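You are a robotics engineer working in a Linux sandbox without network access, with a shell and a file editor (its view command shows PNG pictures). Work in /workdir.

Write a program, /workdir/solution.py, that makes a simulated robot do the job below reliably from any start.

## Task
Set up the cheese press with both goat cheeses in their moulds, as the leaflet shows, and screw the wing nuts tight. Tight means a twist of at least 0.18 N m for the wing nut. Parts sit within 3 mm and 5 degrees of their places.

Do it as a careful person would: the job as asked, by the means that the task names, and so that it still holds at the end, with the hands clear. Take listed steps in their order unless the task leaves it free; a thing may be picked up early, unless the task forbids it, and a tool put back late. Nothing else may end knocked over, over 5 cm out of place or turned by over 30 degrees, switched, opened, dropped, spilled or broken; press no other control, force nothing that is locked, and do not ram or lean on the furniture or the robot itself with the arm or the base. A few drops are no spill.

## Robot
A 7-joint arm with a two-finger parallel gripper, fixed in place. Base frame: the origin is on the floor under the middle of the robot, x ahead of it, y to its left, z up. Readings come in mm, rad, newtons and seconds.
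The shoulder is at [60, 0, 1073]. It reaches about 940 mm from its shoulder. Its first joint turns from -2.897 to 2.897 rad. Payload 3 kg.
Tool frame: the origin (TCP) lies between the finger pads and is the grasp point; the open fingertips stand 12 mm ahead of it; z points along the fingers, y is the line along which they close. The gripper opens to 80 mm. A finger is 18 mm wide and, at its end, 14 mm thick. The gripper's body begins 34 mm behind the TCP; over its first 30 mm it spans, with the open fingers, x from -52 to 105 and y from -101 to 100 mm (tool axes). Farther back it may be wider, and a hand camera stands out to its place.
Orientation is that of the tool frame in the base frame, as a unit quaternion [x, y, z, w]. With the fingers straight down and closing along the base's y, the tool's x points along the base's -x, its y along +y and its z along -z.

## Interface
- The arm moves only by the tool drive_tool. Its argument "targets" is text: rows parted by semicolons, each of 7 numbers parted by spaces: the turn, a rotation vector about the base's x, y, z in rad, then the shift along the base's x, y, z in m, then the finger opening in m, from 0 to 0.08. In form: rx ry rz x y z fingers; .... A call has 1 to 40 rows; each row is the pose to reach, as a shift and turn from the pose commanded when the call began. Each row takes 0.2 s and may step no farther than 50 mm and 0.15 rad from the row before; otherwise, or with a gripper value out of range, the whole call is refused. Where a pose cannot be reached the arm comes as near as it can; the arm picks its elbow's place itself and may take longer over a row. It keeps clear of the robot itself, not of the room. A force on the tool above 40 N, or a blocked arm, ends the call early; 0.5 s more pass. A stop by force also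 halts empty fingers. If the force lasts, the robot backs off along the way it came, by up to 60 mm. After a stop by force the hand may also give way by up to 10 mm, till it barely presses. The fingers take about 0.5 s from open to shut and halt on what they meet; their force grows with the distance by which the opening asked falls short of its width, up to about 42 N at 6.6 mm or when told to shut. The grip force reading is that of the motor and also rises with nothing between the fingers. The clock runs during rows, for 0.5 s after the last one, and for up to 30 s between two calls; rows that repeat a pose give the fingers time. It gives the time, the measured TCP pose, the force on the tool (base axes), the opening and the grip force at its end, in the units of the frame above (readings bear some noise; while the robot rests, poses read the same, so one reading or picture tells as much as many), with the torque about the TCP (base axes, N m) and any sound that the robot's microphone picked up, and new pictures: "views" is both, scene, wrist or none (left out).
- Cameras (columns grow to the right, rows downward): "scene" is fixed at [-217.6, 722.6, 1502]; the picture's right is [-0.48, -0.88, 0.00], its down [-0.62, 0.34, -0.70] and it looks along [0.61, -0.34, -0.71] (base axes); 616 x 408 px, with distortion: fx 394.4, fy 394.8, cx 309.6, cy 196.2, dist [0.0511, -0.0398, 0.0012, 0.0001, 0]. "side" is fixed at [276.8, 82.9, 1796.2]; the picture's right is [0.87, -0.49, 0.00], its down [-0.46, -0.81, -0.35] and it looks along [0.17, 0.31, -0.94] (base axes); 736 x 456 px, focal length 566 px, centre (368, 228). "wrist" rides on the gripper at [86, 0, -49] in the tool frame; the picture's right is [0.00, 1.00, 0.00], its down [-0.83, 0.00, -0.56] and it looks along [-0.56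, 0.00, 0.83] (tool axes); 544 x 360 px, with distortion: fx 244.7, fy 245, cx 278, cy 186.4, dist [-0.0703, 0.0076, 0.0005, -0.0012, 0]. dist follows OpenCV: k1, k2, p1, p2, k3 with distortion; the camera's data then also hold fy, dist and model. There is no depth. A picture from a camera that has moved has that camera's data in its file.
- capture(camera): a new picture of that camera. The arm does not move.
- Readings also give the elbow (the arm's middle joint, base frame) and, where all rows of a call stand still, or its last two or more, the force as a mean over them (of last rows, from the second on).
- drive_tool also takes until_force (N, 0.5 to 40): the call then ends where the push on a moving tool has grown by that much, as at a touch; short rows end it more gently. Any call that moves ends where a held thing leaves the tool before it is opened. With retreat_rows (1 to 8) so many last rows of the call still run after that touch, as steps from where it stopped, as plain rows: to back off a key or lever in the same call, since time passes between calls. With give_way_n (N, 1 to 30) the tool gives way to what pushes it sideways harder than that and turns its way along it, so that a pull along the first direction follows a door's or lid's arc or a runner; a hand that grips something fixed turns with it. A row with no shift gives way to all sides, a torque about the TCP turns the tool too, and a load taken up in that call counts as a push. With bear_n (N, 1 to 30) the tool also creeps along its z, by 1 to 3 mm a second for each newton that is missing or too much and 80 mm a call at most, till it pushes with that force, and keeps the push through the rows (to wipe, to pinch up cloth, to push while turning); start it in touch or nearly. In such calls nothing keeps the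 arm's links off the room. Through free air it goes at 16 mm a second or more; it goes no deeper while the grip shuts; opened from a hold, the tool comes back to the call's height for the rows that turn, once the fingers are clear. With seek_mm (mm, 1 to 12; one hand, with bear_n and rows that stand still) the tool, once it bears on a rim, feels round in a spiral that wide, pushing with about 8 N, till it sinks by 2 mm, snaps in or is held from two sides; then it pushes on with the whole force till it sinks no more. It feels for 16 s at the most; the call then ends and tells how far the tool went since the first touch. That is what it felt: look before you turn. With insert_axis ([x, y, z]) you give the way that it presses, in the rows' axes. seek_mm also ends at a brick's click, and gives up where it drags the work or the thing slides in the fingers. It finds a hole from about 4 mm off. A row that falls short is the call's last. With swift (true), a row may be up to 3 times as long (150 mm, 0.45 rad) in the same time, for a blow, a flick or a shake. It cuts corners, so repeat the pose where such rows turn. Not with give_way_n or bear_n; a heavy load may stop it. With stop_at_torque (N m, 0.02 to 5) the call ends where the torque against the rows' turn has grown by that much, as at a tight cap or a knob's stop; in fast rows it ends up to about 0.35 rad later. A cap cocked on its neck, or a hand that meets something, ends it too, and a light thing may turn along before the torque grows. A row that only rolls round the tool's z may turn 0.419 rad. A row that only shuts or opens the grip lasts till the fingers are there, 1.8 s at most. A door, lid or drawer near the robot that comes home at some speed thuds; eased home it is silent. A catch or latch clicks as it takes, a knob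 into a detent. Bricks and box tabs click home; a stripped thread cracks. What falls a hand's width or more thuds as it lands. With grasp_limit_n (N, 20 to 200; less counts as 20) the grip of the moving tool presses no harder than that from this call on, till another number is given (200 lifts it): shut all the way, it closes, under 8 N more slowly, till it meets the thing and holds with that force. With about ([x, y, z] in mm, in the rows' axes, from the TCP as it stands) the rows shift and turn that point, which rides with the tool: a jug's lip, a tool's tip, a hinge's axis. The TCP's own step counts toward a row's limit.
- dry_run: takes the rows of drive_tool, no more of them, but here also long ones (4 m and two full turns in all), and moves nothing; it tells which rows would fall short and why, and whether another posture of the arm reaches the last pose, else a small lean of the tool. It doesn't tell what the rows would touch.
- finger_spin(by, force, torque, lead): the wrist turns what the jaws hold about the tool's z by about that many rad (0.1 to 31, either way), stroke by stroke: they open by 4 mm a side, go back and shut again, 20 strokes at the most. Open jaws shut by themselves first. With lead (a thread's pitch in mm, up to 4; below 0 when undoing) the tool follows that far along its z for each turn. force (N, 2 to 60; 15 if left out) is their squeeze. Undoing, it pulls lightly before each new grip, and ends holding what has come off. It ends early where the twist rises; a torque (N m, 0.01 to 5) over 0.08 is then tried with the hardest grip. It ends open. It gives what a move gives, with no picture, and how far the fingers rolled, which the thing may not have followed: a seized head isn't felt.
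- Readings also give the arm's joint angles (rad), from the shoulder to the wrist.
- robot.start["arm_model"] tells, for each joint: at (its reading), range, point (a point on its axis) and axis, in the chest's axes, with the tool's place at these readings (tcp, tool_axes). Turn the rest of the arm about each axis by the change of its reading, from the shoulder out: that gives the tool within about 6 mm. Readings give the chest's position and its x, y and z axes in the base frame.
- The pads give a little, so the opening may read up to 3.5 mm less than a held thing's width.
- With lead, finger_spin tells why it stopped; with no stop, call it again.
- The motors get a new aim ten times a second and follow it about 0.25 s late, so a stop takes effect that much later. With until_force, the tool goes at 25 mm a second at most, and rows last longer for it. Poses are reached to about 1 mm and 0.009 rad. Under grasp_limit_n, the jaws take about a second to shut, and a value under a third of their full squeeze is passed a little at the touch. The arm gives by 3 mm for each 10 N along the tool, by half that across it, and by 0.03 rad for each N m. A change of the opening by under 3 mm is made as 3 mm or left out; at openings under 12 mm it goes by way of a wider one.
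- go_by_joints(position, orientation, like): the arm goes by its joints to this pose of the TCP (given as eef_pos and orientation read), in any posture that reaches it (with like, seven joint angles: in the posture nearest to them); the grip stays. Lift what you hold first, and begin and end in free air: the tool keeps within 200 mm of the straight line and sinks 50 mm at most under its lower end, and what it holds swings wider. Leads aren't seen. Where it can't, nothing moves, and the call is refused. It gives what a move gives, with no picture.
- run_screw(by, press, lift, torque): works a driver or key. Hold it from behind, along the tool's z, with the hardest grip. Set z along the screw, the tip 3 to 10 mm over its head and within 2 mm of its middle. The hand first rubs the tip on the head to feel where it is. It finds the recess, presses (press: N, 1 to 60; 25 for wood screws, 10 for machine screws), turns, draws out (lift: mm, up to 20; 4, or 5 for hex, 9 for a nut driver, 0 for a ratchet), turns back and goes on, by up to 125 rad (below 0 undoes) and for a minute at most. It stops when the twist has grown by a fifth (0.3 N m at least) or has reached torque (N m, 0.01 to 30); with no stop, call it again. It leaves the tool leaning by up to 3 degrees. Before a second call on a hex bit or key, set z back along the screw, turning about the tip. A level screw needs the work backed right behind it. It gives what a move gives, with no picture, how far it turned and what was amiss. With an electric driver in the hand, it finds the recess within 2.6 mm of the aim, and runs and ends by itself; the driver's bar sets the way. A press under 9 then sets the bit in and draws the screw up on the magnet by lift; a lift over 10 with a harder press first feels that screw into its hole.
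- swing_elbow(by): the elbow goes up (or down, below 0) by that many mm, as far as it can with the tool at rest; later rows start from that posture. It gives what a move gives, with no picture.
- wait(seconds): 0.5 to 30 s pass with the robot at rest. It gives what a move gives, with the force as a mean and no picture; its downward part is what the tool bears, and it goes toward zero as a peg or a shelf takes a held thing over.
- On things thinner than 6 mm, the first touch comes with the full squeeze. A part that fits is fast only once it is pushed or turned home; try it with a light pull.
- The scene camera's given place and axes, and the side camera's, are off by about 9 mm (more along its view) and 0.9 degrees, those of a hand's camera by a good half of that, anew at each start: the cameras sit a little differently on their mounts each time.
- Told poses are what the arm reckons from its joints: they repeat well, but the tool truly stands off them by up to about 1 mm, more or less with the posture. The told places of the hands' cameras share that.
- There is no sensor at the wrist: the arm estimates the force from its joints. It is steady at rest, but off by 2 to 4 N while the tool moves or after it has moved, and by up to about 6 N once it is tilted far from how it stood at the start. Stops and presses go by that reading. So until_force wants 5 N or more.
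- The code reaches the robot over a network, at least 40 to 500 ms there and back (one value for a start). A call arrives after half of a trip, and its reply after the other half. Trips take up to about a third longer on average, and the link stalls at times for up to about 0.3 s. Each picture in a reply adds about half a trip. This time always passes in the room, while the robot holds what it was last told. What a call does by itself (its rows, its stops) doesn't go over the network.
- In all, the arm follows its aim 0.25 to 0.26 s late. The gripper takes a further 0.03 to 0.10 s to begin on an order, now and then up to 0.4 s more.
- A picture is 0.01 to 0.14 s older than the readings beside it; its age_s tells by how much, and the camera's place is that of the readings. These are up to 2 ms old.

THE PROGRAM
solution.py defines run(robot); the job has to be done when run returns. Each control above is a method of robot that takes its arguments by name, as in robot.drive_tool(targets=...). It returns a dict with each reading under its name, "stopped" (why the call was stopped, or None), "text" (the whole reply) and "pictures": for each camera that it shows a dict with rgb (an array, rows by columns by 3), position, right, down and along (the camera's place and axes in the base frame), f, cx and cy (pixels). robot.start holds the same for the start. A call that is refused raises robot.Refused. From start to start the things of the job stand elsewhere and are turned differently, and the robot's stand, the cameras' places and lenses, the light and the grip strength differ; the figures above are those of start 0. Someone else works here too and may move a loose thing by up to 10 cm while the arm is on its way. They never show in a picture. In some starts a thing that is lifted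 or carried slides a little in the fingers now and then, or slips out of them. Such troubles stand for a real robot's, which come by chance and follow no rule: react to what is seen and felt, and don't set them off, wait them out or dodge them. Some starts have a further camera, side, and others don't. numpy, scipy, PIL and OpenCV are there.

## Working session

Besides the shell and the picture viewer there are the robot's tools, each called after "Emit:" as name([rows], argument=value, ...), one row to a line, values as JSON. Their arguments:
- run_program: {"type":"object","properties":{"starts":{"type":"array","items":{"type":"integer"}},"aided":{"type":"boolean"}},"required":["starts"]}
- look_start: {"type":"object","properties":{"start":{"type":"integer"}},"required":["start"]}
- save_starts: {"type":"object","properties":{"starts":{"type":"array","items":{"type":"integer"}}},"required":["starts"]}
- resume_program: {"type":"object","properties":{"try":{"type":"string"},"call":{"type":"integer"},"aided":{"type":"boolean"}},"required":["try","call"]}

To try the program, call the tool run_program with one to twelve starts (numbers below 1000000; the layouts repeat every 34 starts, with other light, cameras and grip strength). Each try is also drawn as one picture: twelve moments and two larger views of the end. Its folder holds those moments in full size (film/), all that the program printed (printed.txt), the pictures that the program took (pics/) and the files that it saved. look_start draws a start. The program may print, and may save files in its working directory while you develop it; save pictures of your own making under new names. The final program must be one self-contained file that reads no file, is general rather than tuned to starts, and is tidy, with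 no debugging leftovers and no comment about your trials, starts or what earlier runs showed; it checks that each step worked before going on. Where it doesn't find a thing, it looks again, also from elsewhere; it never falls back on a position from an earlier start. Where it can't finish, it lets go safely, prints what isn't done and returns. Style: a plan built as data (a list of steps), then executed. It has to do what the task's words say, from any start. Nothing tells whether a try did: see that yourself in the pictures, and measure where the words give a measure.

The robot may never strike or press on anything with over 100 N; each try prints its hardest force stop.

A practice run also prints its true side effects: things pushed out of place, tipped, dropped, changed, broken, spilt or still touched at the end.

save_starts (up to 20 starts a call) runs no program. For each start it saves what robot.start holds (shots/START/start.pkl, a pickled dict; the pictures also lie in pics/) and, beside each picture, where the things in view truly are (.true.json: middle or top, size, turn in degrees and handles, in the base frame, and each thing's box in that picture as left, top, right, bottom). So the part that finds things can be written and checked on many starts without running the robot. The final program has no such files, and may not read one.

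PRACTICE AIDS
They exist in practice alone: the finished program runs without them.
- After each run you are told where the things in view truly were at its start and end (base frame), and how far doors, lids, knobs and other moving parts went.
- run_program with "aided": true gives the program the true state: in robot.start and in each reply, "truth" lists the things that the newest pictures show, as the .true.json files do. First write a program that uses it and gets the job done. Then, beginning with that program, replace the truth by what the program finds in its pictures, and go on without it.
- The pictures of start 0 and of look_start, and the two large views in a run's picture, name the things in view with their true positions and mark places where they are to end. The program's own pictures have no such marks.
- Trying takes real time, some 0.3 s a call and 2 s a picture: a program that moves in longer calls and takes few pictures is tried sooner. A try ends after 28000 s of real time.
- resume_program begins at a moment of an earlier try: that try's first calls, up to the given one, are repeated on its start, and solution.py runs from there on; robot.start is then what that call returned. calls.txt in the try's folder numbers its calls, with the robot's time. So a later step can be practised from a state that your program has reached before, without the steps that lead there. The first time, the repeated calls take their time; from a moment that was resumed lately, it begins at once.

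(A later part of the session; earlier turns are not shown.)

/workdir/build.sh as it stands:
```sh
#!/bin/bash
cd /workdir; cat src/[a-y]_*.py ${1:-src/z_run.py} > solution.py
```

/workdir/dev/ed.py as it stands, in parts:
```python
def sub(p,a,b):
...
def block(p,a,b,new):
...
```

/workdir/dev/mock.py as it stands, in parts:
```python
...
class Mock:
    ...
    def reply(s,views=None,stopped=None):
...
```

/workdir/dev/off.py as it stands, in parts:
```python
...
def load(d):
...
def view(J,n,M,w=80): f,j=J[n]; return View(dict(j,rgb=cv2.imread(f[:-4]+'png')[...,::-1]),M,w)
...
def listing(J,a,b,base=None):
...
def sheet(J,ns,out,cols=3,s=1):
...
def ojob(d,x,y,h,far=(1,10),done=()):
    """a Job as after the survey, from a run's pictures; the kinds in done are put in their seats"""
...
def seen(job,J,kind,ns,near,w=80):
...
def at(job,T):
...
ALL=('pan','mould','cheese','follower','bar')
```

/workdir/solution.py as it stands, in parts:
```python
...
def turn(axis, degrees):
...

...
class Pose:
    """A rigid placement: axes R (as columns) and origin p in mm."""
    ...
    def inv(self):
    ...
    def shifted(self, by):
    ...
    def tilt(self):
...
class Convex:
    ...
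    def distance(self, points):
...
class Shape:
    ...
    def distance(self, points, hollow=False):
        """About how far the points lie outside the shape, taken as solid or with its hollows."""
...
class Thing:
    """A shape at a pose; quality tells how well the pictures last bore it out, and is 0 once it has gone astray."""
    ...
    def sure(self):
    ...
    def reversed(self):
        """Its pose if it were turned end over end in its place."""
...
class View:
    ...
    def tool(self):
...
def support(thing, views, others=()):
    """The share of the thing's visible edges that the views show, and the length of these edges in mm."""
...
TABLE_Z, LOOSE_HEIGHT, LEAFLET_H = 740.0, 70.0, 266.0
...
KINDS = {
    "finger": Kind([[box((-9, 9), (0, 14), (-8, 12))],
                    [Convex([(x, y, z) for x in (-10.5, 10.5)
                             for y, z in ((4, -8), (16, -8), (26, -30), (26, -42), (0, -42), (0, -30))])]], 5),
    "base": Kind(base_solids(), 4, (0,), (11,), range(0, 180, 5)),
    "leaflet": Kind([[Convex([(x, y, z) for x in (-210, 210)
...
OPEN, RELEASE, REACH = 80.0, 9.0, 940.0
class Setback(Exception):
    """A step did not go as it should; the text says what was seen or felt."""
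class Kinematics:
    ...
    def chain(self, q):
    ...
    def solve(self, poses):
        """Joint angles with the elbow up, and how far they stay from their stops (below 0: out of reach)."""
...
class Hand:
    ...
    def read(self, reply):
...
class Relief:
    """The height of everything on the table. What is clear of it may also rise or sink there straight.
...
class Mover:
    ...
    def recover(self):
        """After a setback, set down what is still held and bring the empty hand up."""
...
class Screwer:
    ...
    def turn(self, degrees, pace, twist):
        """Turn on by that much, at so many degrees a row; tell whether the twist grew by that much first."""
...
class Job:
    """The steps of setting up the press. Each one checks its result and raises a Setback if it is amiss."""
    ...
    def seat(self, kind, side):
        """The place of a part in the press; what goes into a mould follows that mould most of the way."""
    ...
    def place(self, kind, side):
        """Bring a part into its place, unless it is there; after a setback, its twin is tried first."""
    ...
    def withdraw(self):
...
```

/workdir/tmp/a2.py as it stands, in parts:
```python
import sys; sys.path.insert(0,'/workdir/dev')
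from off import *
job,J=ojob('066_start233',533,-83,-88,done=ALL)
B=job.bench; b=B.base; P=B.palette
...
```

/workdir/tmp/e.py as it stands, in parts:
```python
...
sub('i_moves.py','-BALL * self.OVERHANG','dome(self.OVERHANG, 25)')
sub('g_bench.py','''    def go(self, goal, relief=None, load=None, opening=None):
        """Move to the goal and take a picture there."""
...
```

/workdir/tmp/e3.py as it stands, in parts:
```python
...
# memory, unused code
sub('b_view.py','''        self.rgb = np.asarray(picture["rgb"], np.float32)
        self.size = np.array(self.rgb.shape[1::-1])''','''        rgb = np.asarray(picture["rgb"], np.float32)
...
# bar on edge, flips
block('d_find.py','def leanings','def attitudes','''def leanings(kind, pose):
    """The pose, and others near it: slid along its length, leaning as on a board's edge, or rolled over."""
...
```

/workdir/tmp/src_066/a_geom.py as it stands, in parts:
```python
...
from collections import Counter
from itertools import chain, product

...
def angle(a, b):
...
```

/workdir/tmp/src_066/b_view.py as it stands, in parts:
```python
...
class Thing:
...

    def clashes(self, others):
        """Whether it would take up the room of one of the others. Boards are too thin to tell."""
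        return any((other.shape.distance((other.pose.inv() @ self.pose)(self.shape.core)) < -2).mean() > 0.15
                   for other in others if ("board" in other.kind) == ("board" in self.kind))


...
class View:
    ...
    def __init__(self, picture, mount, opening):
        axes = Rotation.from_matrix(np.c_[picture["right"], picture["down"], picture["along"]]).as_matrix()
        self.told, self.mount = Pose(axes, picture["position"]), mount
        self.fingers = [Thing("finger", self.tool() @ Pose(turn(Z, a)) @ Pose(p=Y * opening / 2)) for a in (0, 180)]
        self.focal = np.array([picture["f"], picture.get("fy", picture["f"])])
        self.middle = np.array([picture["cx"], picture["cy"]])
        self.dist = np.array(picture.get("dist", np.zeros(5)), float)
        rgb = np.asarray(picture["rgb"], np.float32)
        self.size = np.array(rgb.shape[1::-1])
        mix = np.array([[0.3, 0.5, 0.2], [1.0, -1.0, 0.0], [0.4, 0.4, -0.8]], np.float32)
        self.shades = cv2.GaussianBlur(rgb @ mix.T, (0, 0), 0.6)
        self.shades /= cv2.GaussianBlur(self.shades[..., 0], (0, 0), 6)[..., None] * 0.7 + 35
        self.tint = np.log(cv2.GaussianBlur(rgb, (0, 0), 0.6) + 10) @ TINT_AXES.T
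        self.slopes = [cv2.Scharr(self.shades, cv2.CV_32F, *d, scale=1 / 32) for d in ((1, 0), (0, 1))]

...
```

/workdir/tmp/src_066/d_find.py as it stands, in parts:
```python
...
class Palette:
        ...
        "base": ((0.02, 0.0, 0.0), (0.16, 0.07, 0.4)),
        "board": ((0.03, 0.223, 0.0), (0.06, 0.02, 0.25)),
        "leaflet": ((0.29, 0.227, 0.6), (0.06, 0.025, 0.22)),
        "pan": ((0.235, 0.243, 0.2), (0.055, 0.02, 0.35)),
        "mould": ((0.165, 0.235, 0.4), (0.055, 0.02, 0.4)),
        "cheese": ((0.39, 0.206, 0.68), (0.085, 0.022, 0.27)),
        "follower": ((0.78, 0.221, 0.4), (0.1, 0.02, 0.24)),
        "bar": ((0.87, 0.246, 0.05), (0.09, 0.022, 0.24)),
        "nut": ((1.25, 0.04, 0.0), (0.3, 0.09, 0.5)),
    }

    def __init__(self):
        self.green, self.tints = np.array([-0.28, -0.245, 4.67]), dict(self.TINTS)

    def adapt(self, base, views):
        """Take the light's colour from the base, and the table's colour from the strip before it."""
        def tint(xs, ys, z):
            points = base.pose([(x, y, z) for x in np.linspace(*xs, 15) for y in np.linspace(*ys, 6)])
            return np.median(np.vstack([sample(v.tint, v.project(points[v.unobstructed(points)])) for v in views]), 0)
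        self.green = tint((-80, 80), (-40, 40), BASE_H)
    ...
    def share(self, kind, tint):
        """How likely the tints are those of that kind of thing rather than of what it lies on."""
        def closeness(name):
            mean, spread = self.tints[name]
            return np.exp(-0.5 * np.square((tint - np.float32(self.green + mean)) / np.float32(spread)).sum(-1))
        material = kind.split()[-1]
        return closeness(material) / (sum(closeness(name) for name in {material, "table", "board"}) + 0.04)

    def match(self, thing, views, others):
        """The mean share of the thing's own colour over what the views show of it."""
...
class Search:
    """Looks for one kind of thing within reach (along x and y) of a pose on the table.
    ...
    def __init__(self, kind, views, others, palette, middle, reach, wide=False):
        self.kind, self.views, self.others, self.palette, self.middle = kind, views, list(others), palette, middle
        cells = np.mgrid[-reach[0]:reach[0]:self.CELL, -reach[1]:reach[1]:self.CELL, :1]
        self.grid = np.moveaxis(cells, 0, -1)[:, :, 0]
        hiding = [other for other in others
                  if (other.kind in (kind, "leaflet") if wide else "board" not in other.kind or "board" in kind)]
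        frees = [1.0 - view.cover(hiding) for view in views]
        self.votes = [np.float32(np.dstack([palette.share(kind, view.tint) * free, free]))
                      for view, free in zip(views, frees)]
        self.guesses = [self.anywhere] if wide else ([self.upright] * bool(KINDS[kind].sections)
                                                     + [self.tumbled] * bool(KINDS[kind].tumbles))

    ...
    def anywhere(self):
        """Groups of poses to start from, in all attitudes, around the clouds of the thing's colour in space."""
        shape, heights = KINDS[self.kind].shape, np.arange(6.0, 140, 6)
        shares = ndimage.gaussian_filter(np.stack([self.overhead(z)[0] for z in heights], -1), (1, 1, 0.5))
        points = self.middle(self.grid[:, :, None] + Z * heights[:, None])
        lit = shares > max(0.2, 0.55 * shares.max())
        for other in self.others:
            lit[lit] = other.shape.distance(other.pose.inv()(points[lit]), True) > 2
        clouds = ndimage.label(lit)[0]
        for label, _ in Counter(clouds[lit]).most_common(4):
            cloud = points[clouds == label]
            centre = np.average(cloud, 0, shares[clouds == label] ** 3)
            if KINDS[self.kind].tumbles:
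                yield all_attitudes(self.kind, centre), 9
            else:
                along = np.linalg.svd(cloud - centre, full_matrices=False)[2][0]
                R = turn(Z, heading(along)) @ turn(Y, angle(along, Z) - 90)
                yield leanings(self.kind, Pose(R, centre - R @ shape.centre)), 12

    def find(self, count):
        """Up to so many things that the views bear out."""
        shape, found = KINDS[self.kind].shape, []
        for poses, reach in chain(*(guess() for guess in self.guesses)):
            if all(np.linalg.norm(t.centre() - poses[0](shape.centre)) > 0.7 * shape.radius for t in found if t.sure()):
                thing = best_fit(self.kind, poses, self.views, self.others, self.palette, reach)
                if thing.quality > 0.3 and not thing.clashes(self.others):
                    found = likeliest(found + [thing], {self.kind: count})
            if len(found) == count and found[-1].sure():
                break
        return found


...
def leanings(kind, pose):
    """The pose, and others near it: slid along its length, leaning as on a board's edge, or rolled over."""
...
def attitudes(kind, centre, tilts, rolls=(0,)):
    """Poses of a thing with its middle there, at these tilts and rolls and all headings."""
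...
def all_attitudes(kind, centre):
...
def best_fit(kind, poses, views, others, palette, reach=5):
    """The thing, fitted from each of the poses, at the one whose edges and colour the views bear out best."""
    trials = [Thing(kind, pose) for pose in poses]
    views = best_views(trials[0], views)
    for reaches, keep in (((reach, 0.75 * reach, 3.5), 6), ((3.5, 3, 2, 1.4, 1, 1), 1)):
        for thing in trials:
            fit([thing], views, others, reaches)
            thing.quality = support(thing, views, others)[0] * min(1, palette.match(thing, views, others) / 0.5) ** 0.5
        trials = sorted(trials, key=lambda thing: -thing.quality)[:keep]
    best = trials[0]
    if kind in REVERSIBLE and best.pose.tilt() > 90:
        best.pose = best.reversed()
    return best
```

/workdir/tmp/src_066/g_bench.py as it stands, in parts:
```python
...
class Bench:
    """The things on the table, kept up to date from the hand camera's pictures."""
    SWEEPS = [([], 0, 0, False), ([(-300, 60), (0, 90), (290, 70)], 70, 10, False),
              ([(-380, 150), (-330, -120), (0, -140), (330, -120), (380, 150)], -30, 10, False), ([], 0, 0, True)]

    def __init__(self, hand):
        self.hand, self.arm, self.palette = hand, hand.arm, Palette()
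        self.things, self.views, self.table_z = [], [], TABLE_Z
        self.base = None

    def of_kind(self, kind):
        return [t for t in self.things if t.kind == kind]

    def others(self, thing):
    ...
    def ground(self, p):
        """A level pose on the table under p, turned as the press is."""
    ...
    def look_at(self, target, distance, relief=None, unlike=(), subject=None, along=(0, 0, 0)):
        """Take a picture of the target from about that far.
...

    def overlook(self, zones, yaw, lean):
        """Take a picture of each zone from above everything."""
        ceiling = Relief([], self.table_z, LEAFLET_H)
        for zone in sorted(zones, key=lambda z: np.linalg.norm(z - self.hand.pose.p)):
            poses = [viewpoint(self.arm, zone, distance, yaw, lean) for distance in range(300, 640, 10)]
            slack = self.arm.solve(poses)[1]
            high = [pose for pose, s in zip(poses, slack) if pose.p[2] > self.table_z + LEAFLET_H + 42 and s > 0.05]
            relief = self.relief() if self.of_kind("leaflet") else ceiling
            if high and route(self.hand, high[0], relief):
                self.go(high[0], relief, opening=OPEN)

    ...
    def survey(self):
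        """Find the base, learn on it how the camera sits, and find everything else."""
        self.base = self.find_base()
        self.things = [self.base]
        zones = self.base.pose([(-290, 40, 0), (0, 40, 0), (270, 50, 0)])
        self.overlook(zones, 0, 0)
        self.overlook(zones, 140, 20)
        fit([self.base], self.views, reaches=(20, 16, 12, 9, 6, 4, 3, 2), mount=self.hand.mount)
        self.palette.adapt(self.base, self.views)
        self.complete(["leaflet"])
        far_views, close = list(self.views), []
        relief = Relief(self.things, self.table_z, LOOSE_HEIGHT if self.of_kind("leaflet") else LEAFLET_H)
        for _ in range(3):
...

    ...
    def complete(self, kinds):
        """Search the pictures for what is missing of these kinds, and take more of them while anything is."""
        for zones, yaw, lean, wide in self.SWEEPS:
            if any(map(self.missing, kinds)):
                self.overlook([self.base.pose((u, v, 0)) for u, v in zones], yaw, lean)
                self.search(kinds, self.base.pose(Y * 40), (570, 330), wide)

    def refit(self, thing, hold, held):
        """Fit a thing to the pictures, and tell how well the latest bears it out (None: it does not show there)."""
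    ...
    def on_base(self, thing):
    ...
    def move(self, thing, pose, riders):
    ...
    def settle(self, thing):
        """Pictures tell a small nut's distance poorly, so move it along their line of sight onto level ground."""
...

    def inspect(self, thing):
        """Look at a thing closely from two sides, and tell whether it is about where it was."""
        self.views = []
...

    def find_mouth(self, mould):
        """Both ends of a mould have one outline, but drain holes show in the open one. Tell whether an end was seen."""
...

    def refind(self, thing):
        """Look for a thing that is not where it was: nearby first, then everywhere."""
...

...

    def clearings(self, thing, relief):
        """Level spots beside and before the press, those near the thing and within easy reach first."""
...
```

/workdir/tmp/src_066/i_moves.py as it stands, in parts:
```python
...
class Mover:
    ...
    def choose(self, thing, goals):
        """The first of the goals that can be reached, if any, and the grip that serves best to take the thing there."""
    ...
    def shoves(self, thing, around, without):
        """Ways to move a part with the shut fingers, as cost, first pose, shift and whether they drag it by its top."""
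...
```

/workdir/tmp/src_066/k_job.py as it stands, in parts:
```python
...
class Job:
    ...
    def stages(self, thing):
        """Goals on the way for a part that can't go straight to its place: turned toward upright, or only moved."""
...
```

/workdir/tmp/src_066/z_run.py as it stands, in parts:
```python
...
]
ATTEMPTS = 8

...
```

```bash
cd /workdir; export OMP_NUM_THREADS=1 OPENBLAS_NUM_THREADS=1; grep -l INSPECT runs/04[025]_*/* 2>/dev/null | head -3; cat runs/04[025]_*/*.txt | grep INSPECT | head -3; cat runs/04[025]_*/*.txt | grep "INSPECT" | python3 -c "
import sys,re,collections,numpy as np
d=collections.defaultdict(list)
for l in sys.stdin:
    m=re.search(r'INSPECT (\w+) (True|False) q([\d.]+)',l)
    if m and m[2]=='True': d[m[1]].append(float(m[3]))
for k,v in d.items(): print(k,len(v),np.percentile(v,[0,1,3,10,50]).round(2))
"
python3 - <<'E'
import sys; sys.path.insert(0,'/workdir/dev')
from ed import *
sub('d_find.py','''        material = kind.split()[-1]
        return closeness(material) / (sum(closeness(name) for name in {material, "table", "board"}) + 0.04)''',
'''        material = kind.split()[-1]
        rivals = {material, "table", "board", *self.LOOK_ALIKES.get(material, ())}
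        return closeness(material) / (sum(map(closeness, rivals)) + 0.04)''')
sub('d_find.py','''        "nut": ((1.25, 0.04, 0.0), (0.3, 0.09, 0.5)),
    }
''','''        "nut": ((1.25, 0.04, 0.0), (0.3, 0.09, 0.5)),
    }
    LOOK_ALIKES = {"nut": ("bar", "follower")}
''')
sub('d_find.py','''rather than of what it lies on."""''','''rather than of what it lies on or looks like."""''')
sub('d_find.py','''        for other in self.others:
            lit[lit] = other.shape.distance(other.pose.inv()(points[lit]), True) > 2
''','''        for other in self.others:
            near = lit.copy()
            near[lit] = np.linalg.norm(points[lit] - other.centre(), axis=1) < other.shape.radius + 2
            batches = np.array_split(other.pose.inv()(points[near]), 1 + near.sum() // 5000)
            lit[near] = np.concatenate([other.shape.distance(batch, True) > 2 for batch in batches])
''')
sub('d_find.py','''    """The thing, fitted from each of the poses, at the one whose edges and colour the views bear out best."""''',
'''    """The thing, fitted from each of the poses, at the one whose edges and colour the views bear out best.

    A pose at which hardly anything of it would show counts for little."""''')
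sub('d_find.py','''            thing.quality = support(thing, views, others)[0] * min(1, palette.match(thing, views, others) / 0.5) ** 0.5
''','''            share, length = support(thing, views, others)
            colour, shown = palette.match(thing, views, others) / 0.5, length / (4 * thing.shape.radius)
            thing.quality = share * np.sqrt(min(1, colour) * min(1, shown))
''')
block('g_bench.py','    def inspect(self, thing):','    def find_mouth','''    def guesses(self, thing):
        """Groups of poses to fit a thing from: about as it was, then in any attitude, then where its colour shows."""
        kind, centre = KINDS[thing.kind], thing.centre()
        if kind.sections and (thing.pose.tilt() < 40 or not kind.tumbles):
            yield leanings(thing.kind, thing.pose)
        else:
            yield [thing.pose] + attitudes(thing.kind, centre, kind.tumbles)
        if kind.tumbles:
            yield all_attitudes(thing.kind, centre)
            near = Search(thing.kind, self.views, self.others(thing), self.palette, self.ground(centre), (48, 48), True)
            yield from (poses for poses, _ in near.anywhere())

    def recognise(self, thing):
        """The thing as the pictures show it. A nut is so small that a fair fit may still be a wrong one."""
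        fits = []
        for poses in self.guesses(thing):
            fits.append(best_fit(thing.kind, poses, self.views, self.others(thing), self.palette))
            if fits[-1].quality > (0.65 if thing.kind == "nut" else Thing.DOUBTFUL):
                break
        return max(fits, key=lambda found: found.quality + 0.08 * (found is fits[0] and found.sure()))

    def inspect(self, thing):
        """Look at a thing closely from two sides, and tell whether it is about where it was."""
        self.views = []
        for _ in range(2):
            self.look_at(thing.centre(), 130 + 0.6 * thing.shape.radius, None, [v.tool() for v in self.views], thing)
        if self.on_base(thing):
            self.refit(self.base, 20, ())
        found = self.recognise(thing)
        if found.sure():
            swapped = thing.kind == "mould" and found.pose.R[:, 2] @ thing.pose.R[:, 2] < 0
            thing.pose, thing.quality = found.reversed() if swapped else found.pose, found.quality
            empty = all(np.linalg.norm(other.centre() - thing.centre()) > 25 for other in self.of_kind("cheese"))
            if thing.kind == "mould" and empty and not self.find_mouth(thing):
                self.look_at(thing.centre(), 150, subject=thing, along=thing.pose.R[:, 2])
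                self.find_mouth(thing)
            self.settle(thing)
        return found.sure()

''')
block('g_bench.py','    def refind(self, thing):','    def clearings','''    def leads(self, thing):
        """Poses at which a thing that has gone astray may be: from new pictures nearby first, then from everywhere."""
        print(f"Looking for the {thing.kind} again.")
        last, views, tried = thing.centre(), [], []
        known, relief = [t for t in self.things if t.sure()], Relief(self.others(thing), self.table_z, LOOSE_HEIGHT)
        for _ in range(3):
            views.append(self.look_at(last, 270, relief, [view.tool() for view in views]))
        rounds = [(last, [150 + thing.shape.radius] * 2, ([], 0, 0, wide)) for wide in (False, True)]
        for middle, reach, (*sweep, wide) in rounds + [(self.base.pose(Y * 40), self.TABLE, s) for s in self.SWEEPS]:
            self.views = views
            self.sweep(*sweep)
            search = Search(thing.kind, views[-9:], known, self.palette, self.ground(middle), reach, wide)
            for found in search.find(1 + len(tried)):
                within_reach = np.hypot(*(found.centre() - self.arm.shoulder)[:2]) < REACH
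                if within_reach and all(np.linalg.norm(found.centre() - spot) > 15 for spot in tried):
                    tried.append(found.centre())
                    yield found.pose

    def locate(self, thing):
        """Bring a thing's pose up to date, wherever it has got to."""
        known, last, thing.quality = thing.quality, thing.pose, 0.0
        riders = self.riders(thing)
        try:
            for pose in chain([last] * bool(known), self.leads(thing)):
                about_face = thing is self.base and pose.R[:, 0] @ last.R[:, 0] < 0
                self.move(thing, pose @ Pose(turn(Z, 180 * about_face)), riders)
                if self.inspect(thing):
                    return
                self.move(thing, last, riders)
            raise Setback(f"the {thing.kind} is nowhere to be seen within reach")
        finally:
            self.move(thing, thing.pose if thing.sure() else last, riders)

''')
sub('g_bench.py','''    SWEEPS = [([], 0, 0, False), ([(-300, 60), (0, 90), (290, 70)], 70, 10, False),
              ([(-380, 150), (-330, -120), (0, -140), (330, -120), (380, 150)], -30, 10, False), ([], 0, 0, True)]
''','''    TABLE = (570, 330)    # how far beside and before the press things are sought
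    # further pictures to take (zones around the press, the hand's yaw and lean), and whether to search them widely
    SWEEPS = [([], 0, 0, False), ([(-300, 60), (0, 90), (290, 70)], 70, 10, False),
              ([(-380, 150), (-330, -120), (0, -140), (330, -120), (380, 150)], -30, 10, False), ([], 0, 0, True),
              ([(-130, 110), (130, 110)], 170, 0, False), ([], 0, 0, True)]
''')
sub('g_bench.py','''        for zones, yaw, lean, wide in self.SWEEPS:
            if any(map(self.missing, kinds)):
                self.overlook([self.base.pose((u, v, 0)) for u, v in zones], yaw, lean)
                self.search(kinds, self.base.pose(Y * 40), (570, 330), wide)
''','''        for *sweep, wide in self.SWEEPS:
            if any(map(self.missing, kinds)):
                self.sweep(*sweep)
                self.search(kinds, self.base.pose(Y * 40), self.TABLE, wide)
''')
sub('g_bench.py','''    def overlook(self, zones, yaw, lean):
        """Take a picture of each zone from above everything."""
        ceiling = Relief([], self.table_z, LEAFLET_H)
        for zone in sorted(zones, key=lambda z: np.linalg.norm(z - self.hand.pose.p)):''','''    def sweep(self, zones, yaw, lean):
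        """Take a picture of each zone around the press from above everything."""
        ceiling = Relief([], self.table_z, LEAFLET_H)
        zones = [self.base.pose((u, v, 0)) for u, v in zones]
        for zone in sorted(zones, key=lambda z: np.linalg.norm(z - self.hand.pose.p)):''')
sub('g_bench.py','''        zones = self.base.pose([(-290, 40, 0), (0, 40, 0), (270, 50, 0)])
        self.overlook(zones, 0, 0)
        self.overlook(zones, 140, 20)
''','''        for yaw, lean in ((0, 0), (140, 20)):
            self.sweep([(-290, 40), (0, 40), (270, 50)], yaw, lean)
''')
sub('z_run.py','ATTEMPTS = 8','ATTEMPTS = 12')
E
./build.sh; awk 'length>120' solution.py; grep -n "^REACH\|REACH =" solution.py; python3 tmp/a2.py 2>/dev/null | grep -v tint
```

```text
runs/040_start113/log.txt
runs/040_start113/solution.py
runs/040_start118/log.txt
 365 INSPECT pan True q0.69 [520.1 339.5 756.0] d[-0.6 -1.1 0.8] r[-3.9 -1.0 0.3] tilt 0 roll 0 err[-0.9 -1.5 -1.0] tilt 0.1/0
 421 INSPECT mould True q0.80 [658.5 299.3 775.2] d[0.5 0.5 -0.5] r[0.3 -0.1 -1.0] tilt 0 roll 0 err[-0.5 -0.7 0.2] tilt 0.3/0
 480 INSPECT mould True q0.75 [658.0 409.0 774.7] d[0.2 -0.2 -1.1] r[0.0 -0.4 -0.5] tilt 0 roll 0 err[-1.0 -1.0 -0.3] tilt 0.2/0
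pan 42 [0.53 0.56 0.61 0.62 0.69]
mould 82 [0.57 0.6  0.74 0.78 0.81]
cheese 176 [0.51 0.65 0.69 0.75 0.87]
follower 78 [0.74 0.75 0.77 0.81 0.85]
bar 51 [0.5  0.51 0.64 0.78 0.88]
nut 419 [0.53 0.67 0.73 0.75 0.8 ]
664:OPEN, RELEASE, REACH = 80.0, 9.0, 940.0
[-0.249 -0.258  4.69 ]
[238, 240] [-89.1 222.6   7. ] tilt 139 q 0.52 supp [  0.52 287.57] match 0.83 clash False
[238, 240] [-93.3 221.   10.2] tilt 142 q 0.85 supp [  0.85 384.78] match 0.88 clash False
[238, 240] [-82.7 209.3  14.4] tilt 71 q 0.42 supp [  0.42 332.46] match 0.65 clash False
[306, 307] [-75.7  74.7   8.6] tilt 90 q 0.88 supp [  0.88 377.24] match 0.85 clash False
[313, 314] [-76.   74.6   8.4] tilt 91 q 0.82 supp [  0.82 386.73] match 0.81 clash False
[354, 356] [-76.2  67.8  17.4] tilt 53 q 0.85 supp [  0.85 357.  ] match 0.62 clash False
aim [-22.   3.  90.]
[258, 259] [-20.5   4.   94.8] tilt 43 q 0.31 supp [ 0.54 80.97] match 0.21 clash False
aim [-20.   1.  92.]
[308, 309] [-23.4  -0.2  91.2] tilt 114 q 0.52 supp [  0.59 103.58] match 0.39 clash True
aim [-24.   2.  97.]
[323, 324] [-21.6   2.2  94.8] tilt 111 q 0.46 supp [ 0.56 83.52] match 0.40 clash True
aim [-100.    4.   85.]
[249, 251] [-98.4  12.5  81.3] tilt 72 q 0.28 supp [ 0.65 66.85] match 0.14 clash False
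aim [-99.   7.  88.]
[252, 253] [-97.7  -0.8  92. ] tilt 79 q 0.38 supp [ 0.49 59.37] match 0.49 clash False
```

```bash
cd /workdir; export OMP_NUM_THREADS=1 OPENBLAS_NUM_THREADS=1; python3 - <<'E'
import sys; sys.path.insert(0,'/workdir/dev')
from ed import *
sub('d_find.py','''            colour, shown = palette.match(thing, views, others) / 0.5, length / (4 * thing.shape.radius)
            thing.quality = share * np.sqrt(min(1, colour) * min(1, shown))
''','''            thing.quality = share * np.sqrt(min(1, palette.match(thing, views, others) / 0.5) * min(1, length / 160))
''')
sub('b_view.py','''    def clashes(self, others):
        """Whether it would take up the room of one of the others. Boards are too thin to tell."""
        return any((other.shape.distance((other.pose.inv() @ self.pose)(self.shape.core)) < -2).mean() > 0.15
''','''    def clashes(self, others, hollow=False):
        """Whether it would take up the room of one of the others, solid or hollow. Boards are too thin to tell."""
        return any((other.shape.distance((other.pose.inv() @ self.pose)(self.shape.core), hollow) < -2).mean() > 0.15
''')
sub('d_find.py','''thing.quality > 0.3 and not thing.clashes(self.others):''','''thing.quality > 0.3 and not thing.clashes(self.others, self.wide):''')
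sub('d_find.py','''        cells = np.mgrid[-reach[0]''','''        self.wide = wide
        cells = np.mgrid[-reach[0]''')
sub('g_bench.py','''        fits = []
        for poses in self.guesses(thing):
            fits.append(best_fit(thing.kind, poses, self.views, self.others(thing), self.palette))
''','''        fits, others = [], self.others(thing)
        for poses in self.guesses(thing):
            fits.append(best_fit(thing.kind, poses, self.views, others, self.palette))
            fits[-1].quality *= not fits[-1].clashes([t for t in others if t.sure()], hollow=True)
''')
E
./build.sh; awk 'length>120' solution.py
cat > tmp/a3.py <<'E'
import sys,time,resource; sys.path.insert(0,'/workdir/dev')
from off import *
def aim(J,ns):
    A=np.zeros((3,3)); r=np.zeros(3)
    for n in ns:
        j=J[n][1]; d=np.array(j['along']); Q=np.eye(3)-np.outer(d,d); A+=Q; r+=Q@np.array(j['position'])
    return np.linalg.solve(A,r)
job,J=ojob('066_start233',533,-83,-88,done=ALL)
B=job.bench; b=B.base; P=B.palette
B.things=[t for t in B.things if t.kind!='nut']
def rec(ns,off=(0,0,0)):
    t0=time.time(); p=aim(J,ns)+off; t=Thing('nut',Pose(turn(X,90),p)); t.pose=t.pose.shifted(p-t.centre())
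    B.views=[view(J,n,job.hand.mount) for n in ns]; f=B.recognise(t)
    print(ns,b.pose.inv()(p).round(0),'->',b.pose.inv()(f.centre()).round(1),'tilt %.0f q %.2f %.1fs'%(f.pose.tilt(),f.quality,time.time()-t0))
for ns in ([238,240],[354,356],[258,259],[308,309],[323,324],[249,251],[252,253],[221,222]): rec(ns)
rec([238,240],(20,15,10)); rec([306,307],(-15,22,0))
def srch(ns,mid,reach,wide,count=1):
    t0=time.time(); V=[view(J,n,job.hand.mount) for n in ns]
    F=Search('nut',V,B.things,P,B.ground(b.pose(mid)),reach,wide).find(count)
    print('search',ns[0],wide,[(b.pose.inv()(f.centre()).round(0),round(f.quality,2)) for f in F],'%.1fs'%(time.time()-t0),resource.getrusage(0).ru_maxrss//1024)
for ns in ([224,225,226],[245,247,248],[254,255,256],[339,340,341]):
    for w in (False,True): srch(ns,b.pose.inv()(aim(J,ns)),(175,175),w)
srch([224,225,226,227,228,229],(0,40,0),B.TABLE,False,2)
srch([224,225,226,227,228,229],(0,40,0),B.TABLE,True,2)
E
python3 tmp/a3.py 2>&1 | tail -32
```

```text
[238, 240] [-85. 215.  10.] -> [-86.  219.4   7.7] tilt 132 q 0.47 13.4s
[354, 356] [-75.  76.   8.] -> [-76.2  67.8  17.4] tilt 53 q 0.85 11.6s
[258, 259] [-22.   3.  90.] -> [-70.1  41.2  94.9] tilt 93 q 0.29 12.3s
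[308, 309] [-20.   1.  92.] -> [-34.   31.  101.9] tilt 31 q 0.39 12.4s
[323, 324] [-24.   2.  97.] -> [-30.3  32.5  99.5] tilt 91 q 0.33 32.8s
[249, 251] [-100.    4.   85.] -> [-89.8  31.6  61.4] tilt 109 q 0.25 26.8s
[252, 253] [-99.   7.  88.] -> [-53.8  -4.3  79.2] tilt 129 q 0.19 29.4s
[221, 222] [-102.   -1.  132.] -> [-105.7    1.6  121.1] tilt 40 q 0.08 7.4s
[238, 240] [-99. 235.  20.] -> [-107.1  224.1    6.1] tilt 43 q 0.44 15.2s
[306, 307] [-98.  59.   9.] -> [-75.7  74.7   8.6] tilt 90 q 0.88 11.6s
search 224 False [] 0.2s 372
search 224 True [] 26.7s 426
search 245 False [] 0.2s 439
search 245 True [(array([-72., 174.,  92.]), np.float64(0.44))] 18.7s 490
search 254 False [] 0.2s 506
search 254 True [(array([-38., 179., 114.]), np.float64(0.31))] 23.1s 557
search 339 False [(array([-75.,  68.,   9.]), np.float64(0.5))] 1.8s 573
search 339 True [(array([-76.,  68.,  17.]), np.float64(0.66))] 8.5s 624
search 224 False [(array([352., 163.,   7.]), np.float64(0.68)), (array([-92., 220.,   8.]), np.float64(0.52))] 3.3s 686
search 224 True [(array([352., 163.,   7.]), np.float64(0.68)), (array([-92., 220.,   7.]), np.float64(0.54))] 19.3s 877
```

```bash
cd /workdir; export OMP_NUM_THREADS=1 OPENBLAS_NUM_THREADS=1; ls tmp/oj_*; grep -l 226 tmp/*.py | head; tail -25 runs/066_start226/calls.txt | cut -c1-150; ls runs/066_start226/pics | grep wrist.png | tail -22 | tr '\n' ' '; python3 -c "
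import json,glob
j=json.load(open(glob.glob('/workdir/shots/226/pics/*scene.true.json')[0]))
for t in (j if isinstance(j,list) else j['things']): print(str(t)[:160])
" | head -4
```

```text
tmp/oj_051_start189.pkl
tmp/oj_051_start191.pkl
tmp/oj_051_start194.pkl
tmp/oj_051_start197.pkl
tmp/oj_051_start199.pkl
tmp/oj_055_start208.pkl
tmp/oj_061_start223.pkl
tmp/oj_061_start224.pkl
tmp/oj_066_start226.pkl
tmp/oj_066_start233.pkl
tmp/a3.py
tmp/o8.py
142 448.6 s drive_tool
143 450.4 s drive_tool
144 455.0 s drive_tool
145 460.0 s drive_tool
146 465.7 s drive_tool
147 467.3 s swing_elbow
148 467.6 s capture
149 470.3 s drive_tool
150 471.7 s drive_tool
151 473.5 s drive_tool
152 477.1 s drive_tool
153 478.4 s drive_tool
154 479.6 s drive_tool
155 481.4 s drive_tool
156 485.9 s drive_tool
157 489.3 s drive_tool
158 525.7 s drive_tool
159 528.8 s drive_tool
160 533.4 s drive_tool
161 558.4 s drive_tool
162 560.4 s swing_elbow
163 560.7 s capture
164 563.9 s drive_tool
165 568.5 s drive_tool
166 571.8 s drive_tool
163_wrist.png 164_wrist.png 165_wrist.png 166_wrist.png 168_wrist.png 173_wrist.png 178_wrist.png 179_wrist.png 180_wrist.png 181_wrist.png 183_wrist.png 191_wrist.png 192_wrist.png 193_wrist.png 194_wrist.png 196_wrist.png 197_wrist.png 198_wrist.png 201_wrist.png 202_wrist.png 203_wrist.png 204_wrist.png {'name': 'cheese press base', 'centre': [550.0, 7.0, 802.0], 'size': [240.0, 110.0, 124.0], 'yaw': -94.0, 'tilt': 0, 'foot_top_z': [740.0, 863.0], 'box': [261, 
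{'name': 'whey pan', 'centre': [503.0, 266.0, 757.0], 'size': [166.0, 78.0, 18.0], 'yaw': 96.0, 'tilt': 0, 'foot_top_z': [748.0, 766.0], 'box': [213, 250, 284, 
{'name': 'cheese mould', 'centre': [612.0, 445.0, 774.0], 'size': [56.0, 56.0, 55.0], 'yaw': -5.0, 'tilt': 16, 'foot_top_z': [739.0, 808.0], 'box': [138, 288, 1
{'name': 'fresh goat cheese', 'centre': [579.0, -297.0, 765.0], 'size': [46.0, 46.0, 34.0], 'yaw': -1.0, 'tilt': 0, 'foot_top_z': [748.0, 782.0], 'box': [363, 1
```

```bash
cd /workdir; export OMP_NUM_THREADS=1 OPENBLAS_NUM_THREADS=1; python3 - <<'E'
import sys; sys.path.insert(0,'/workdir/dev')
from ed import *
block('g_bench.py','    def guesses(self, thing):','    def inspect(self','''    def guesses(self, thing):
        """Groups of poses to fit a thing from: about as it was, then in any attitude, then where its colour shows."""
        kind, centre = KINDS[thing.kind], thing.centre()
        if kind.sections and (thing.pose.tilt() < 40 or not kind.tumbles):
            yield leanings(thing.kind, thing.pose), 5
        else:
            yield [thing.pose] + attitudes(thing.kind, centre, kind.tumbles), 5
        if kind.tumbles:
            yield all_attitudes(thing.kind, centre), 5
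            near = [t for t in self.others(thing) if t.kind != "leaflet"]
            search = Search(thing.kind, self.views, near, self.palette, self.ground(centre), (48, 48), wide=True)
            yield from islice(search.anywhere(), 2)

    def recognise(self, thing):
        """The thing as the pictures show it. A nut is so small that a fair fit may still be a wrong one."""
        fits, others = [], self.others(thing)
        for poses, reach in self.guesses(thing):
            fits.append(best_fit(thing.kind, poses, self.views, others, self.palette, reach))
            fits[-1].quality *= not fits[-1].clashes([t for t in others if t.sure()], hollow=True)
            if fits[-1].quality > (0.65 if thing.kind == "nut" else Thing.DOUBTFUL):
                break
        return max(fits, key=lambda found: found.quality + 0.08 * (found is fits[0] and found.sure()))

''')
E
grep -n "^from itertools" src/a_geom.py; sed -i 's/^from itertools import chain, product/from itertools import chain, islice, product/' src/a_geom.py; grep -n "^from itertools" src/a_geom.py; ./build.sh; awk 'length>120' solution.py
sed -i '/^def srch/,$d' tmp/a3.py; sed -i 's/^for ns in (\[238,240\].*/for ns in ([238,240],[354,356],[308,309]): rec(ns)/' tmp/a3.py; echo 'rec([238,240],(-15,-12,10)); rec([238,240],(10,-20,0)); rec([354,356],(10,20,0))' >> tmp/a3.py
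python3 tmp/a3.py 2>&1 | tail -32 &
cat > tmp/a4.py <<'E'
import sys,time,resource; sys.path.insert(0,'/workdir/dev')
from off import *
job,J=ojob('066_start226',550,7,-94,done=('pan','mould','cheese'))
B=job.bench; b=B.base; P=B.palette
listing(J,170,204,b)
fs=B.of_kind('follower'); fs[0].pose=job.seat('follower',-1); B.things.remove(fs[1])
def srch(ns,mid,reach,wide,count=1):
    t0=time.time(); V=[view(J,n,job.hand.mount) for n in ns]
    F=Search('follower',V,B.things,P,B.ground(b.pose(mid)),reach,wide).find(count)
    print('search',ns[0],wide,[(b.pose.inv()(f.centre()).round(0),round(f.pose.tilt()),round(f.quality,2)) for f in F],'%.1fs'%(time.time()-t0),resource.getrusage(0).ru_maxrss//1024)
for w in (False,True): srch([191,192,193],(60,40,0),(181,181),w)
srch([191,192,193,194,196,197],(0,40,0),B.TABLE,False)
ns=[n for n in sorted(J) if n>=191][-9:]
srch(ns,(0,40,0),B.TABLE,False); srch(ns,(0,40,0),B.TABLE,True,2)
sheet(J,[191,192,193,194,196,197],'tmp/v1.png',3,.8)
E
python3 tmp/a4.py 2>&1 | tail -32; wait
```

```text
7:from itertools import chain, product
7:from itertools import chain, islice, product
173 [552.3  48.5 858.8] uv [-42.5  -0.9 118.8] lean 0 yaw 116
178 [552.   47.9 880.9] uv [-41.8  -1.2 140.9] lean 1 yaw 117
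179 [ 634.6 -331.7  836.5] uv [331.2 107.1  96.6] lean 20 yaw 70
180 [ 681.9 -355.3  835.4] uv [351.6 155.9  95.5] lean 20 yaw 171
181 [ 657.1 -346.4  818.4] uv [344.4 130.6  78.5] lean 16 yaw -76
183 [ 657.6 -346.6  817.9] uv [344.6 131.   78. ] lean 16 yaw -76
191 [ 586.6 -235.4  934.2] uv [238.4  52.6 194.3] lean 0 yaw -97
192 [ 532.6 -149.1  934.4] uv [156.1  -7.1 194.4] lean 0 yaw 162
193 [ 640.  -124.4  934.9] uv [124.   98.3 195. ] lean 20 yaw 101
194 [ 528.3 -156.5 1048.2] uv [163.7 -11.  308.3] lean 10 yaw -110
196 [ 426.5 -373.9 1048.5] uv [387.5 -97.7 308.5] lean 10 yaw -138
197 [ 603.7  110.1 1047.9] uv [-107.4   46.1  307.9] lean 10 yaw -82
198 [ 227.8  269.5 1055.1] uv [-240.9 -339.8  314.9] lean 10 yaw -169
201 [ 228.2  269.3 1055.6] uv [-240.8 -339.4  315.4] lean 10 yaw -169
202 [ 490.1  349.1 1054.9] uv [-338.1  -83.5  314.8] lean 10 yaw 179
203 [ 306.   -94.8 1062.6] uv [ 117.2 -237.   322.5] lean 10 yaw 107
204 [ 543.  -195.8 1048.4] uv [201.9   6.4 308.4] lean 10 yaw 117
search 191 False [(array([-120.,  -76.,   16.]), 112, np.float64(0.49))] 6.5s 147
search 191 True [(array([-77., -76.,  65.]), 31, np.float64(0.38))] 6.3s 205
search 191 False [(array([ 2., 80., 28.]), 10, np.float64(0.34))] 8.5s 265
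search 193 False [(array([-3., 79., 24.]), 20, np.float64(0.33))] 13.5s 367
search 193 True [] 18.4s 604
[238, 240] [-85. 215.  10.] -> [-93.3 221.   10.2] tilt 142 q 0.85 11.1s
[354, 356] [-75.  76.   8.] -> [-76.2  67.8  17.4] tilt 53 q 0.85 13.6s
[308, 309] [-20.   1.  92.] -> [-33.7  32.2  97.9] tilt 56 q 0.38 16.6s
[238, 240] [-99. 235.  20.] -> [-93.3 221.   10.2] tilt 142 q 0.85 10.2s
[306, 307] [-98.  59.   9.] -> [-75.7  74.7   8.6] tilt 90 q 0.88 11.7s
[238, 240] [-73. 199.  20.] -> [-93.3 221.   10.2] tilt 142 q 0.85 9.6s
[238, 240] [-64. 224.  11.] -> [-93.3 221.   10.2] tilt 142 q 0.85 11.6s
[354, 356] [-94.  87.   8.] -> [-76.2  67.8  17.4] tilt 54 q 0.85 13.2s
```

View /workdir/tmp/v1.png

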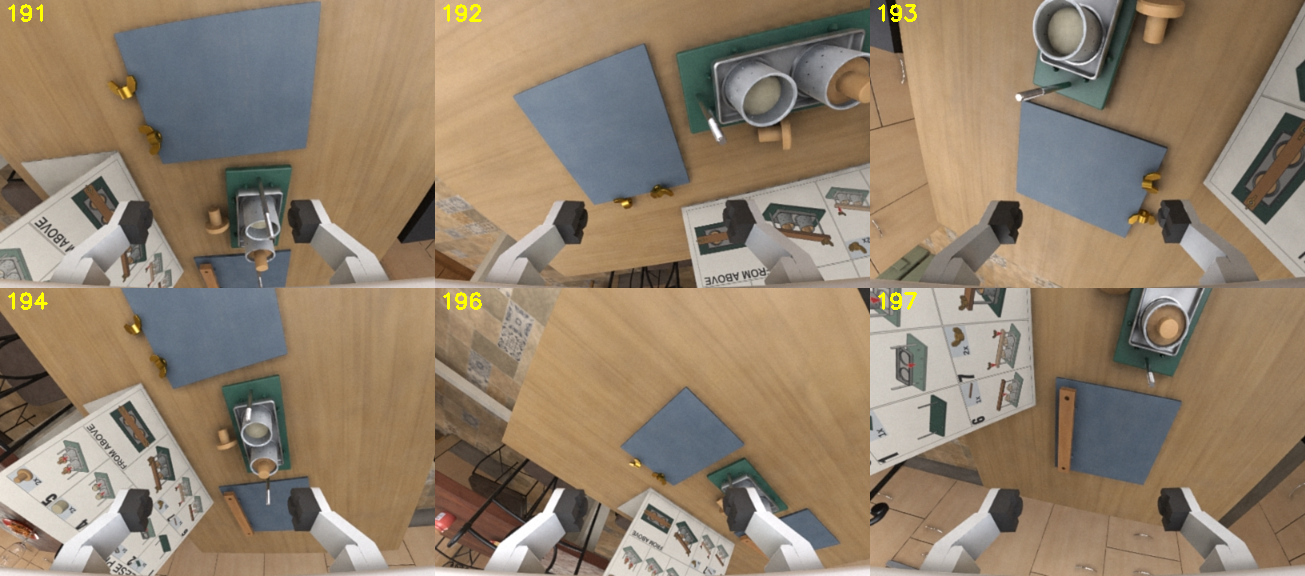

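```bash
cd /workdir; export OMP_NUM_THREADS=1 OPENBLAS_NUM_THREADS=1; cat > tmp/a5.py <<'E'
import sys,time,resource; sys.path.insert(0,'/workdir/dev')
from off import *
job,J=ojob('066_start233',533,-83,-88,done=ALL)
B=job.bench; b=B.base
B.things=[t for t in B.things if t.kind!='nut']
n1,V=seen(job,J,'nut',[238,240],b.pose((-91,221,10))); n2,V=seen(job,J,'nut',[354,356],b.pose((-76,67,10)))
B.things+=[n1,n2]; at(job,tool(J,353))
for t in (n1,n2):
    final=job.goal('nut',-1); goals=[final]+list(job.stages(t))
    goal,grip=job.mover.choose(t,goals)
    print(b.pose.inv()(t.centre()).round(0),t.pose.R.round(2).tolist(), None if goal is None else (goals.index(goal),round(grip.width,1),round(grip.cost,1),grip.makeshift,round(angle((t.pose@grip.pose).R[:,2],-Z))))
    ways=sorted(job.mover.shoves(t,B.relief(),B.relief(t)),key=lambda w:w[0])[:1]
    print([(round(w[0],1),w[2].round(0),w[3]) for w in ways])
E
python3 tmp/a5.py; tail -3 runs/066_start233/calls.txt; sed -n 184,192p runs/066_start226/calls.txt; wc -l runs/066_start226/calls.txt; cat src/e_arm.py | sed -n 62,158p
```

```text
[-93. 221.  10.] [[-0.38, -0.73, -0.57], [-0.93, 0.31, 0.22], [0.01, 0.61, -0.79]] None
[(np.float64(-6.0), array([-58.,  16.,   0.]), True)]
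[-76.  68.  17.] [[-0.6, -0.01, 0.8], [0.04, -1.0, 0.02], [0.8, 0.04, 0.6]] (2, np.float64(19.1), np.float64(3.0), True, 25)
[(np.float64(-13.1), array([60.,  0.,  0.]), True)]
305 1248.1 s drive_tool
306 1250.1 s drive_tool
307 1252.1 s drive_tool
166 runs/066_start226/calls.txt
            q[:, :6] = (q + step.clip(-0.4, 0.4)).clip(self.low, self.high)[:, :6]
            q[:, 6] = (q[:, 6] + step[:, 6] - middle + np.pi) % (2 * np.pi) + middle - np.pi
        return q, np.where(error < 0.002, self.slack(q), -error - 0.1)

    def follow(self, joints, poses):
        """The joint angles that the arm goes through along the poses, or None if it meets a stop or has to jump."""
        track, least = [joints[None]], min(self.slack(joints) - 0.01, 0.02)
        for pose in poses:
            q = track[-1]
            for _ in range(3):
                error, step = self.toward(q, pose.R, pose.p, 1, 1e-4)
                q = q + step
            if error[0] > 0.02 or self.slack(q[0]) < least or np.abs(q - track[-1]).max() > 0.6:
                return None
            track.append(q)
        return np.vstack(track[1:])


class Hand:
    """Drives the tool and keeps its latest readings."""

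    def __init__(self, robot):
        self.robot, self.arm, self.mount = robot, Kinematics(robot.start), Mount()
        self.opening, self.bias = OPEN, Pose()
        self.read(robot.start)

    def read(self, reply):
        self.reply, self.view = reply, None
        told = Pose(Rotation.from_quat(reply["orientation"]).as_matrix(), reply["eef_pos"])
        self.pose = Pose(self.bias.R @ told.R, told.p + self.bias.p)
        self.width, self.twist = reply["grip_width"], -float(self.pose.R[:, 2] @ reply["moment"])
        self.joints = np.array(reply["joint angles"])
        if "wrist" in (reply.get("pictures") or {}):
            self.see(reply["pictures"]["wrist"])

    def see(self, picture):
        """The camera's told place is finer than the tool's, so it also corrects the latter."""
        self.view = View(picture, self.mount, self.width)
        seen = self.view.tool()
        self.bias = self.bias.nudged(0.5 * self.pose.step_to(seen))
        self.pose = seen
        return self.view

    def look(self):
        return self.view or self.see(self.robot.capture(camera="wrist")["pictures"]["wrist"])

    def drive(self, poses, openings=None, origin=None, **options):
        """Run through the poses, one a row, and tell why the robot stopped early, if it did.

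        origin is the pose last asked for, where a load keeps the tool off it."""
        openings = [self.opening] * len(poses) if openings is None else openings
        for first in range(0, len(poses), 40):
            start = origin if origin and not first else self.pose
            rows = [np.r_[start.step_to(pose) * (1, 1, 1, 1e-3, 1e-3, 1e-3), opening / 1000]
                    for pose, opening in zip(poses[first:first + 40], openings[first:])]
            targets = ";".join(" ".join(f"{value:.6f}" for value in row) for row in rows)
            extra = {name: value for name, value in options.items() if name != "views" or first + 40 >= len(poses)}
            self.read(self.robot.drive_tool(targets=targets, **extra))
            self.opening = openings[first + len(rows) - 1]
            if self.reply["stopped"]:
                return self.reply["stopped"]
            if np.linalg.norm(self.pose.step_to(poses[first + len(rows) - 1]) * (80, 80, 80, 1, 1, 1)) > 9:
                return "it fell short"
        return None

    def line(self, goal, pace=30.0, settle=1, **options):
        return self.drive(between(self.pose, goal, pace) + [goal] * settle, **options)

    def raise_elbow(self):
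        """The elbow wanders sideways as the tool moves about, while all poses are planned with it up."""
        for _ in range(3):
            if min(abs(self.joints[1:3])) > 0.33:
                self.read(self.robot.swing_elbow(by=200))

    def grip(self, opening, rows=2, **options):
        return self.drive([self.pose] * rows, [float(np.clip(opening, 0, OPEN))] * rows, **options)


def between(a, b, pace=30.0, twist=None, ease=False):
    """Poses along the straight way from a to b; twist is the roll about the tool's z, in degrees."""
    swing = shortest_turn(a.R[:, 2], b.R[:, 2])
    rest = (swing @ a.R).T @ b.R
    roll = heading(rest[:, 0])
    if twist is not None:
        roll += 360 * round((twist - roll) / 360)
    swing = Rotation.from_matrix(swing).as_rotvec()
    count = max(np.linalg.norm(b.p - a.p) / pace, np.hypot(np.linalg.norm(swing), np.radians(roll)) / 0.13, 1)
    speeds = np.ones(int(np.ceil(count)))
    if ease and count > 2:
        speeds = np.r_[0.4, speeds, 0.4]
    return [Pose(Rotation.from_rotvec(swing * t).as_matrix() @ a.R @ turn(Z, roll * t), a.p + (b.p - a.p) * t)
            for t in np.cumsum(speeds) / speeds.sum()]


def divided(poses, pace):
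    """The way from the first of the poses through the others, in steps no longer than pace."""
    return [step for a, b in zip(poses, poses[1:]) for step in between(a, b, pace)]
```

```bash
cd /workdir; cat > tmp/probe.py <<'E'


def run(robot):
    import pickle, json
    n, done, steps, astray = json.load(open('/workdir/tmp/probe.json'))
    class Still:
        start = pickle.load(open(f'/workdir/shots/{n}/start.pkl', 'rb'))
    job = Job(Still); hand, B = job.hand, job.bench
    hand.robot = robot; hand.read(robot.start)
    me, th, g, ti = pickle.load(open(f'/workdir/tmp/oj_066_start{n}.pkl', 'rb'))
    hand.mount.error = Pose(*me); B.palette.green, B.palette.tints = g, ti
    for k, R, p, q in th:
        t = Thing(k, Pose(R, p)); t.quality = q; B.things.append(t)
    B.base = B.of_kind('base')[0]
    for k, s in done:
        t = [t for t in B.of_kind(k) if t not in job.parts.values()][0]
        job.parts[k, s] = t; t.pose = job.seat(k, s)
    for t, (k, uv) in zip([t for t in B.of_kind(astray[0][0]) if t not in job.parts.values()], astray):
        t.pose = Pose(np.eye(3), B.base.pose((*uv, 0))); t.quality = 0.0
    def wrap(cls, name, say):
        f = getattr(cls, name)
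        def g(s, *a):
            r = f(s, *a); print('  ', name, hand.reply['time_s'], say(r, *a), flush=True); return r
        setattr(cls, name, g)
    uv = lambda t: f"{t.kind} {B.base.pose.inv()(t.centre()).round(0)} tilt {t.pose.tilt():.0f} q {t.quality:.2f}"
    wrap(Bench, 'inspect', lambda r, t: (r, uv(t)))
    wrap(Mover, 'take', lambda r, t, g: (round(g.width), hand.width, g.makeshift))
    for k, s in steps:
        for _ in range(12):
            try:
                job.place(k, s); print('placed', k, s); break
            except (Setback, robot.Refused) as e:
                print('setback', e, flush=True)
            try:
                job.mover.recover()
            except Setback as e:
                print('recover', e)
    job.withdraw()
E
python3 - <<'E'
import json
done=[('pan',0)]+[(k,s) for k in ('mould','cheese','follower') for s in (-1,1)]+[('bar',0)]
json.dump([233,done,[('nut',-1),('nut',1)],[('nut',(-100,30)),('nut',(-20,10))]],open('/workdir/tmp/probe.json','w'))
E
./build.sh; cp solution.py tmp/solution_067a.py; ./build.sh tmp/probe.py
```

```text
(no output)
```

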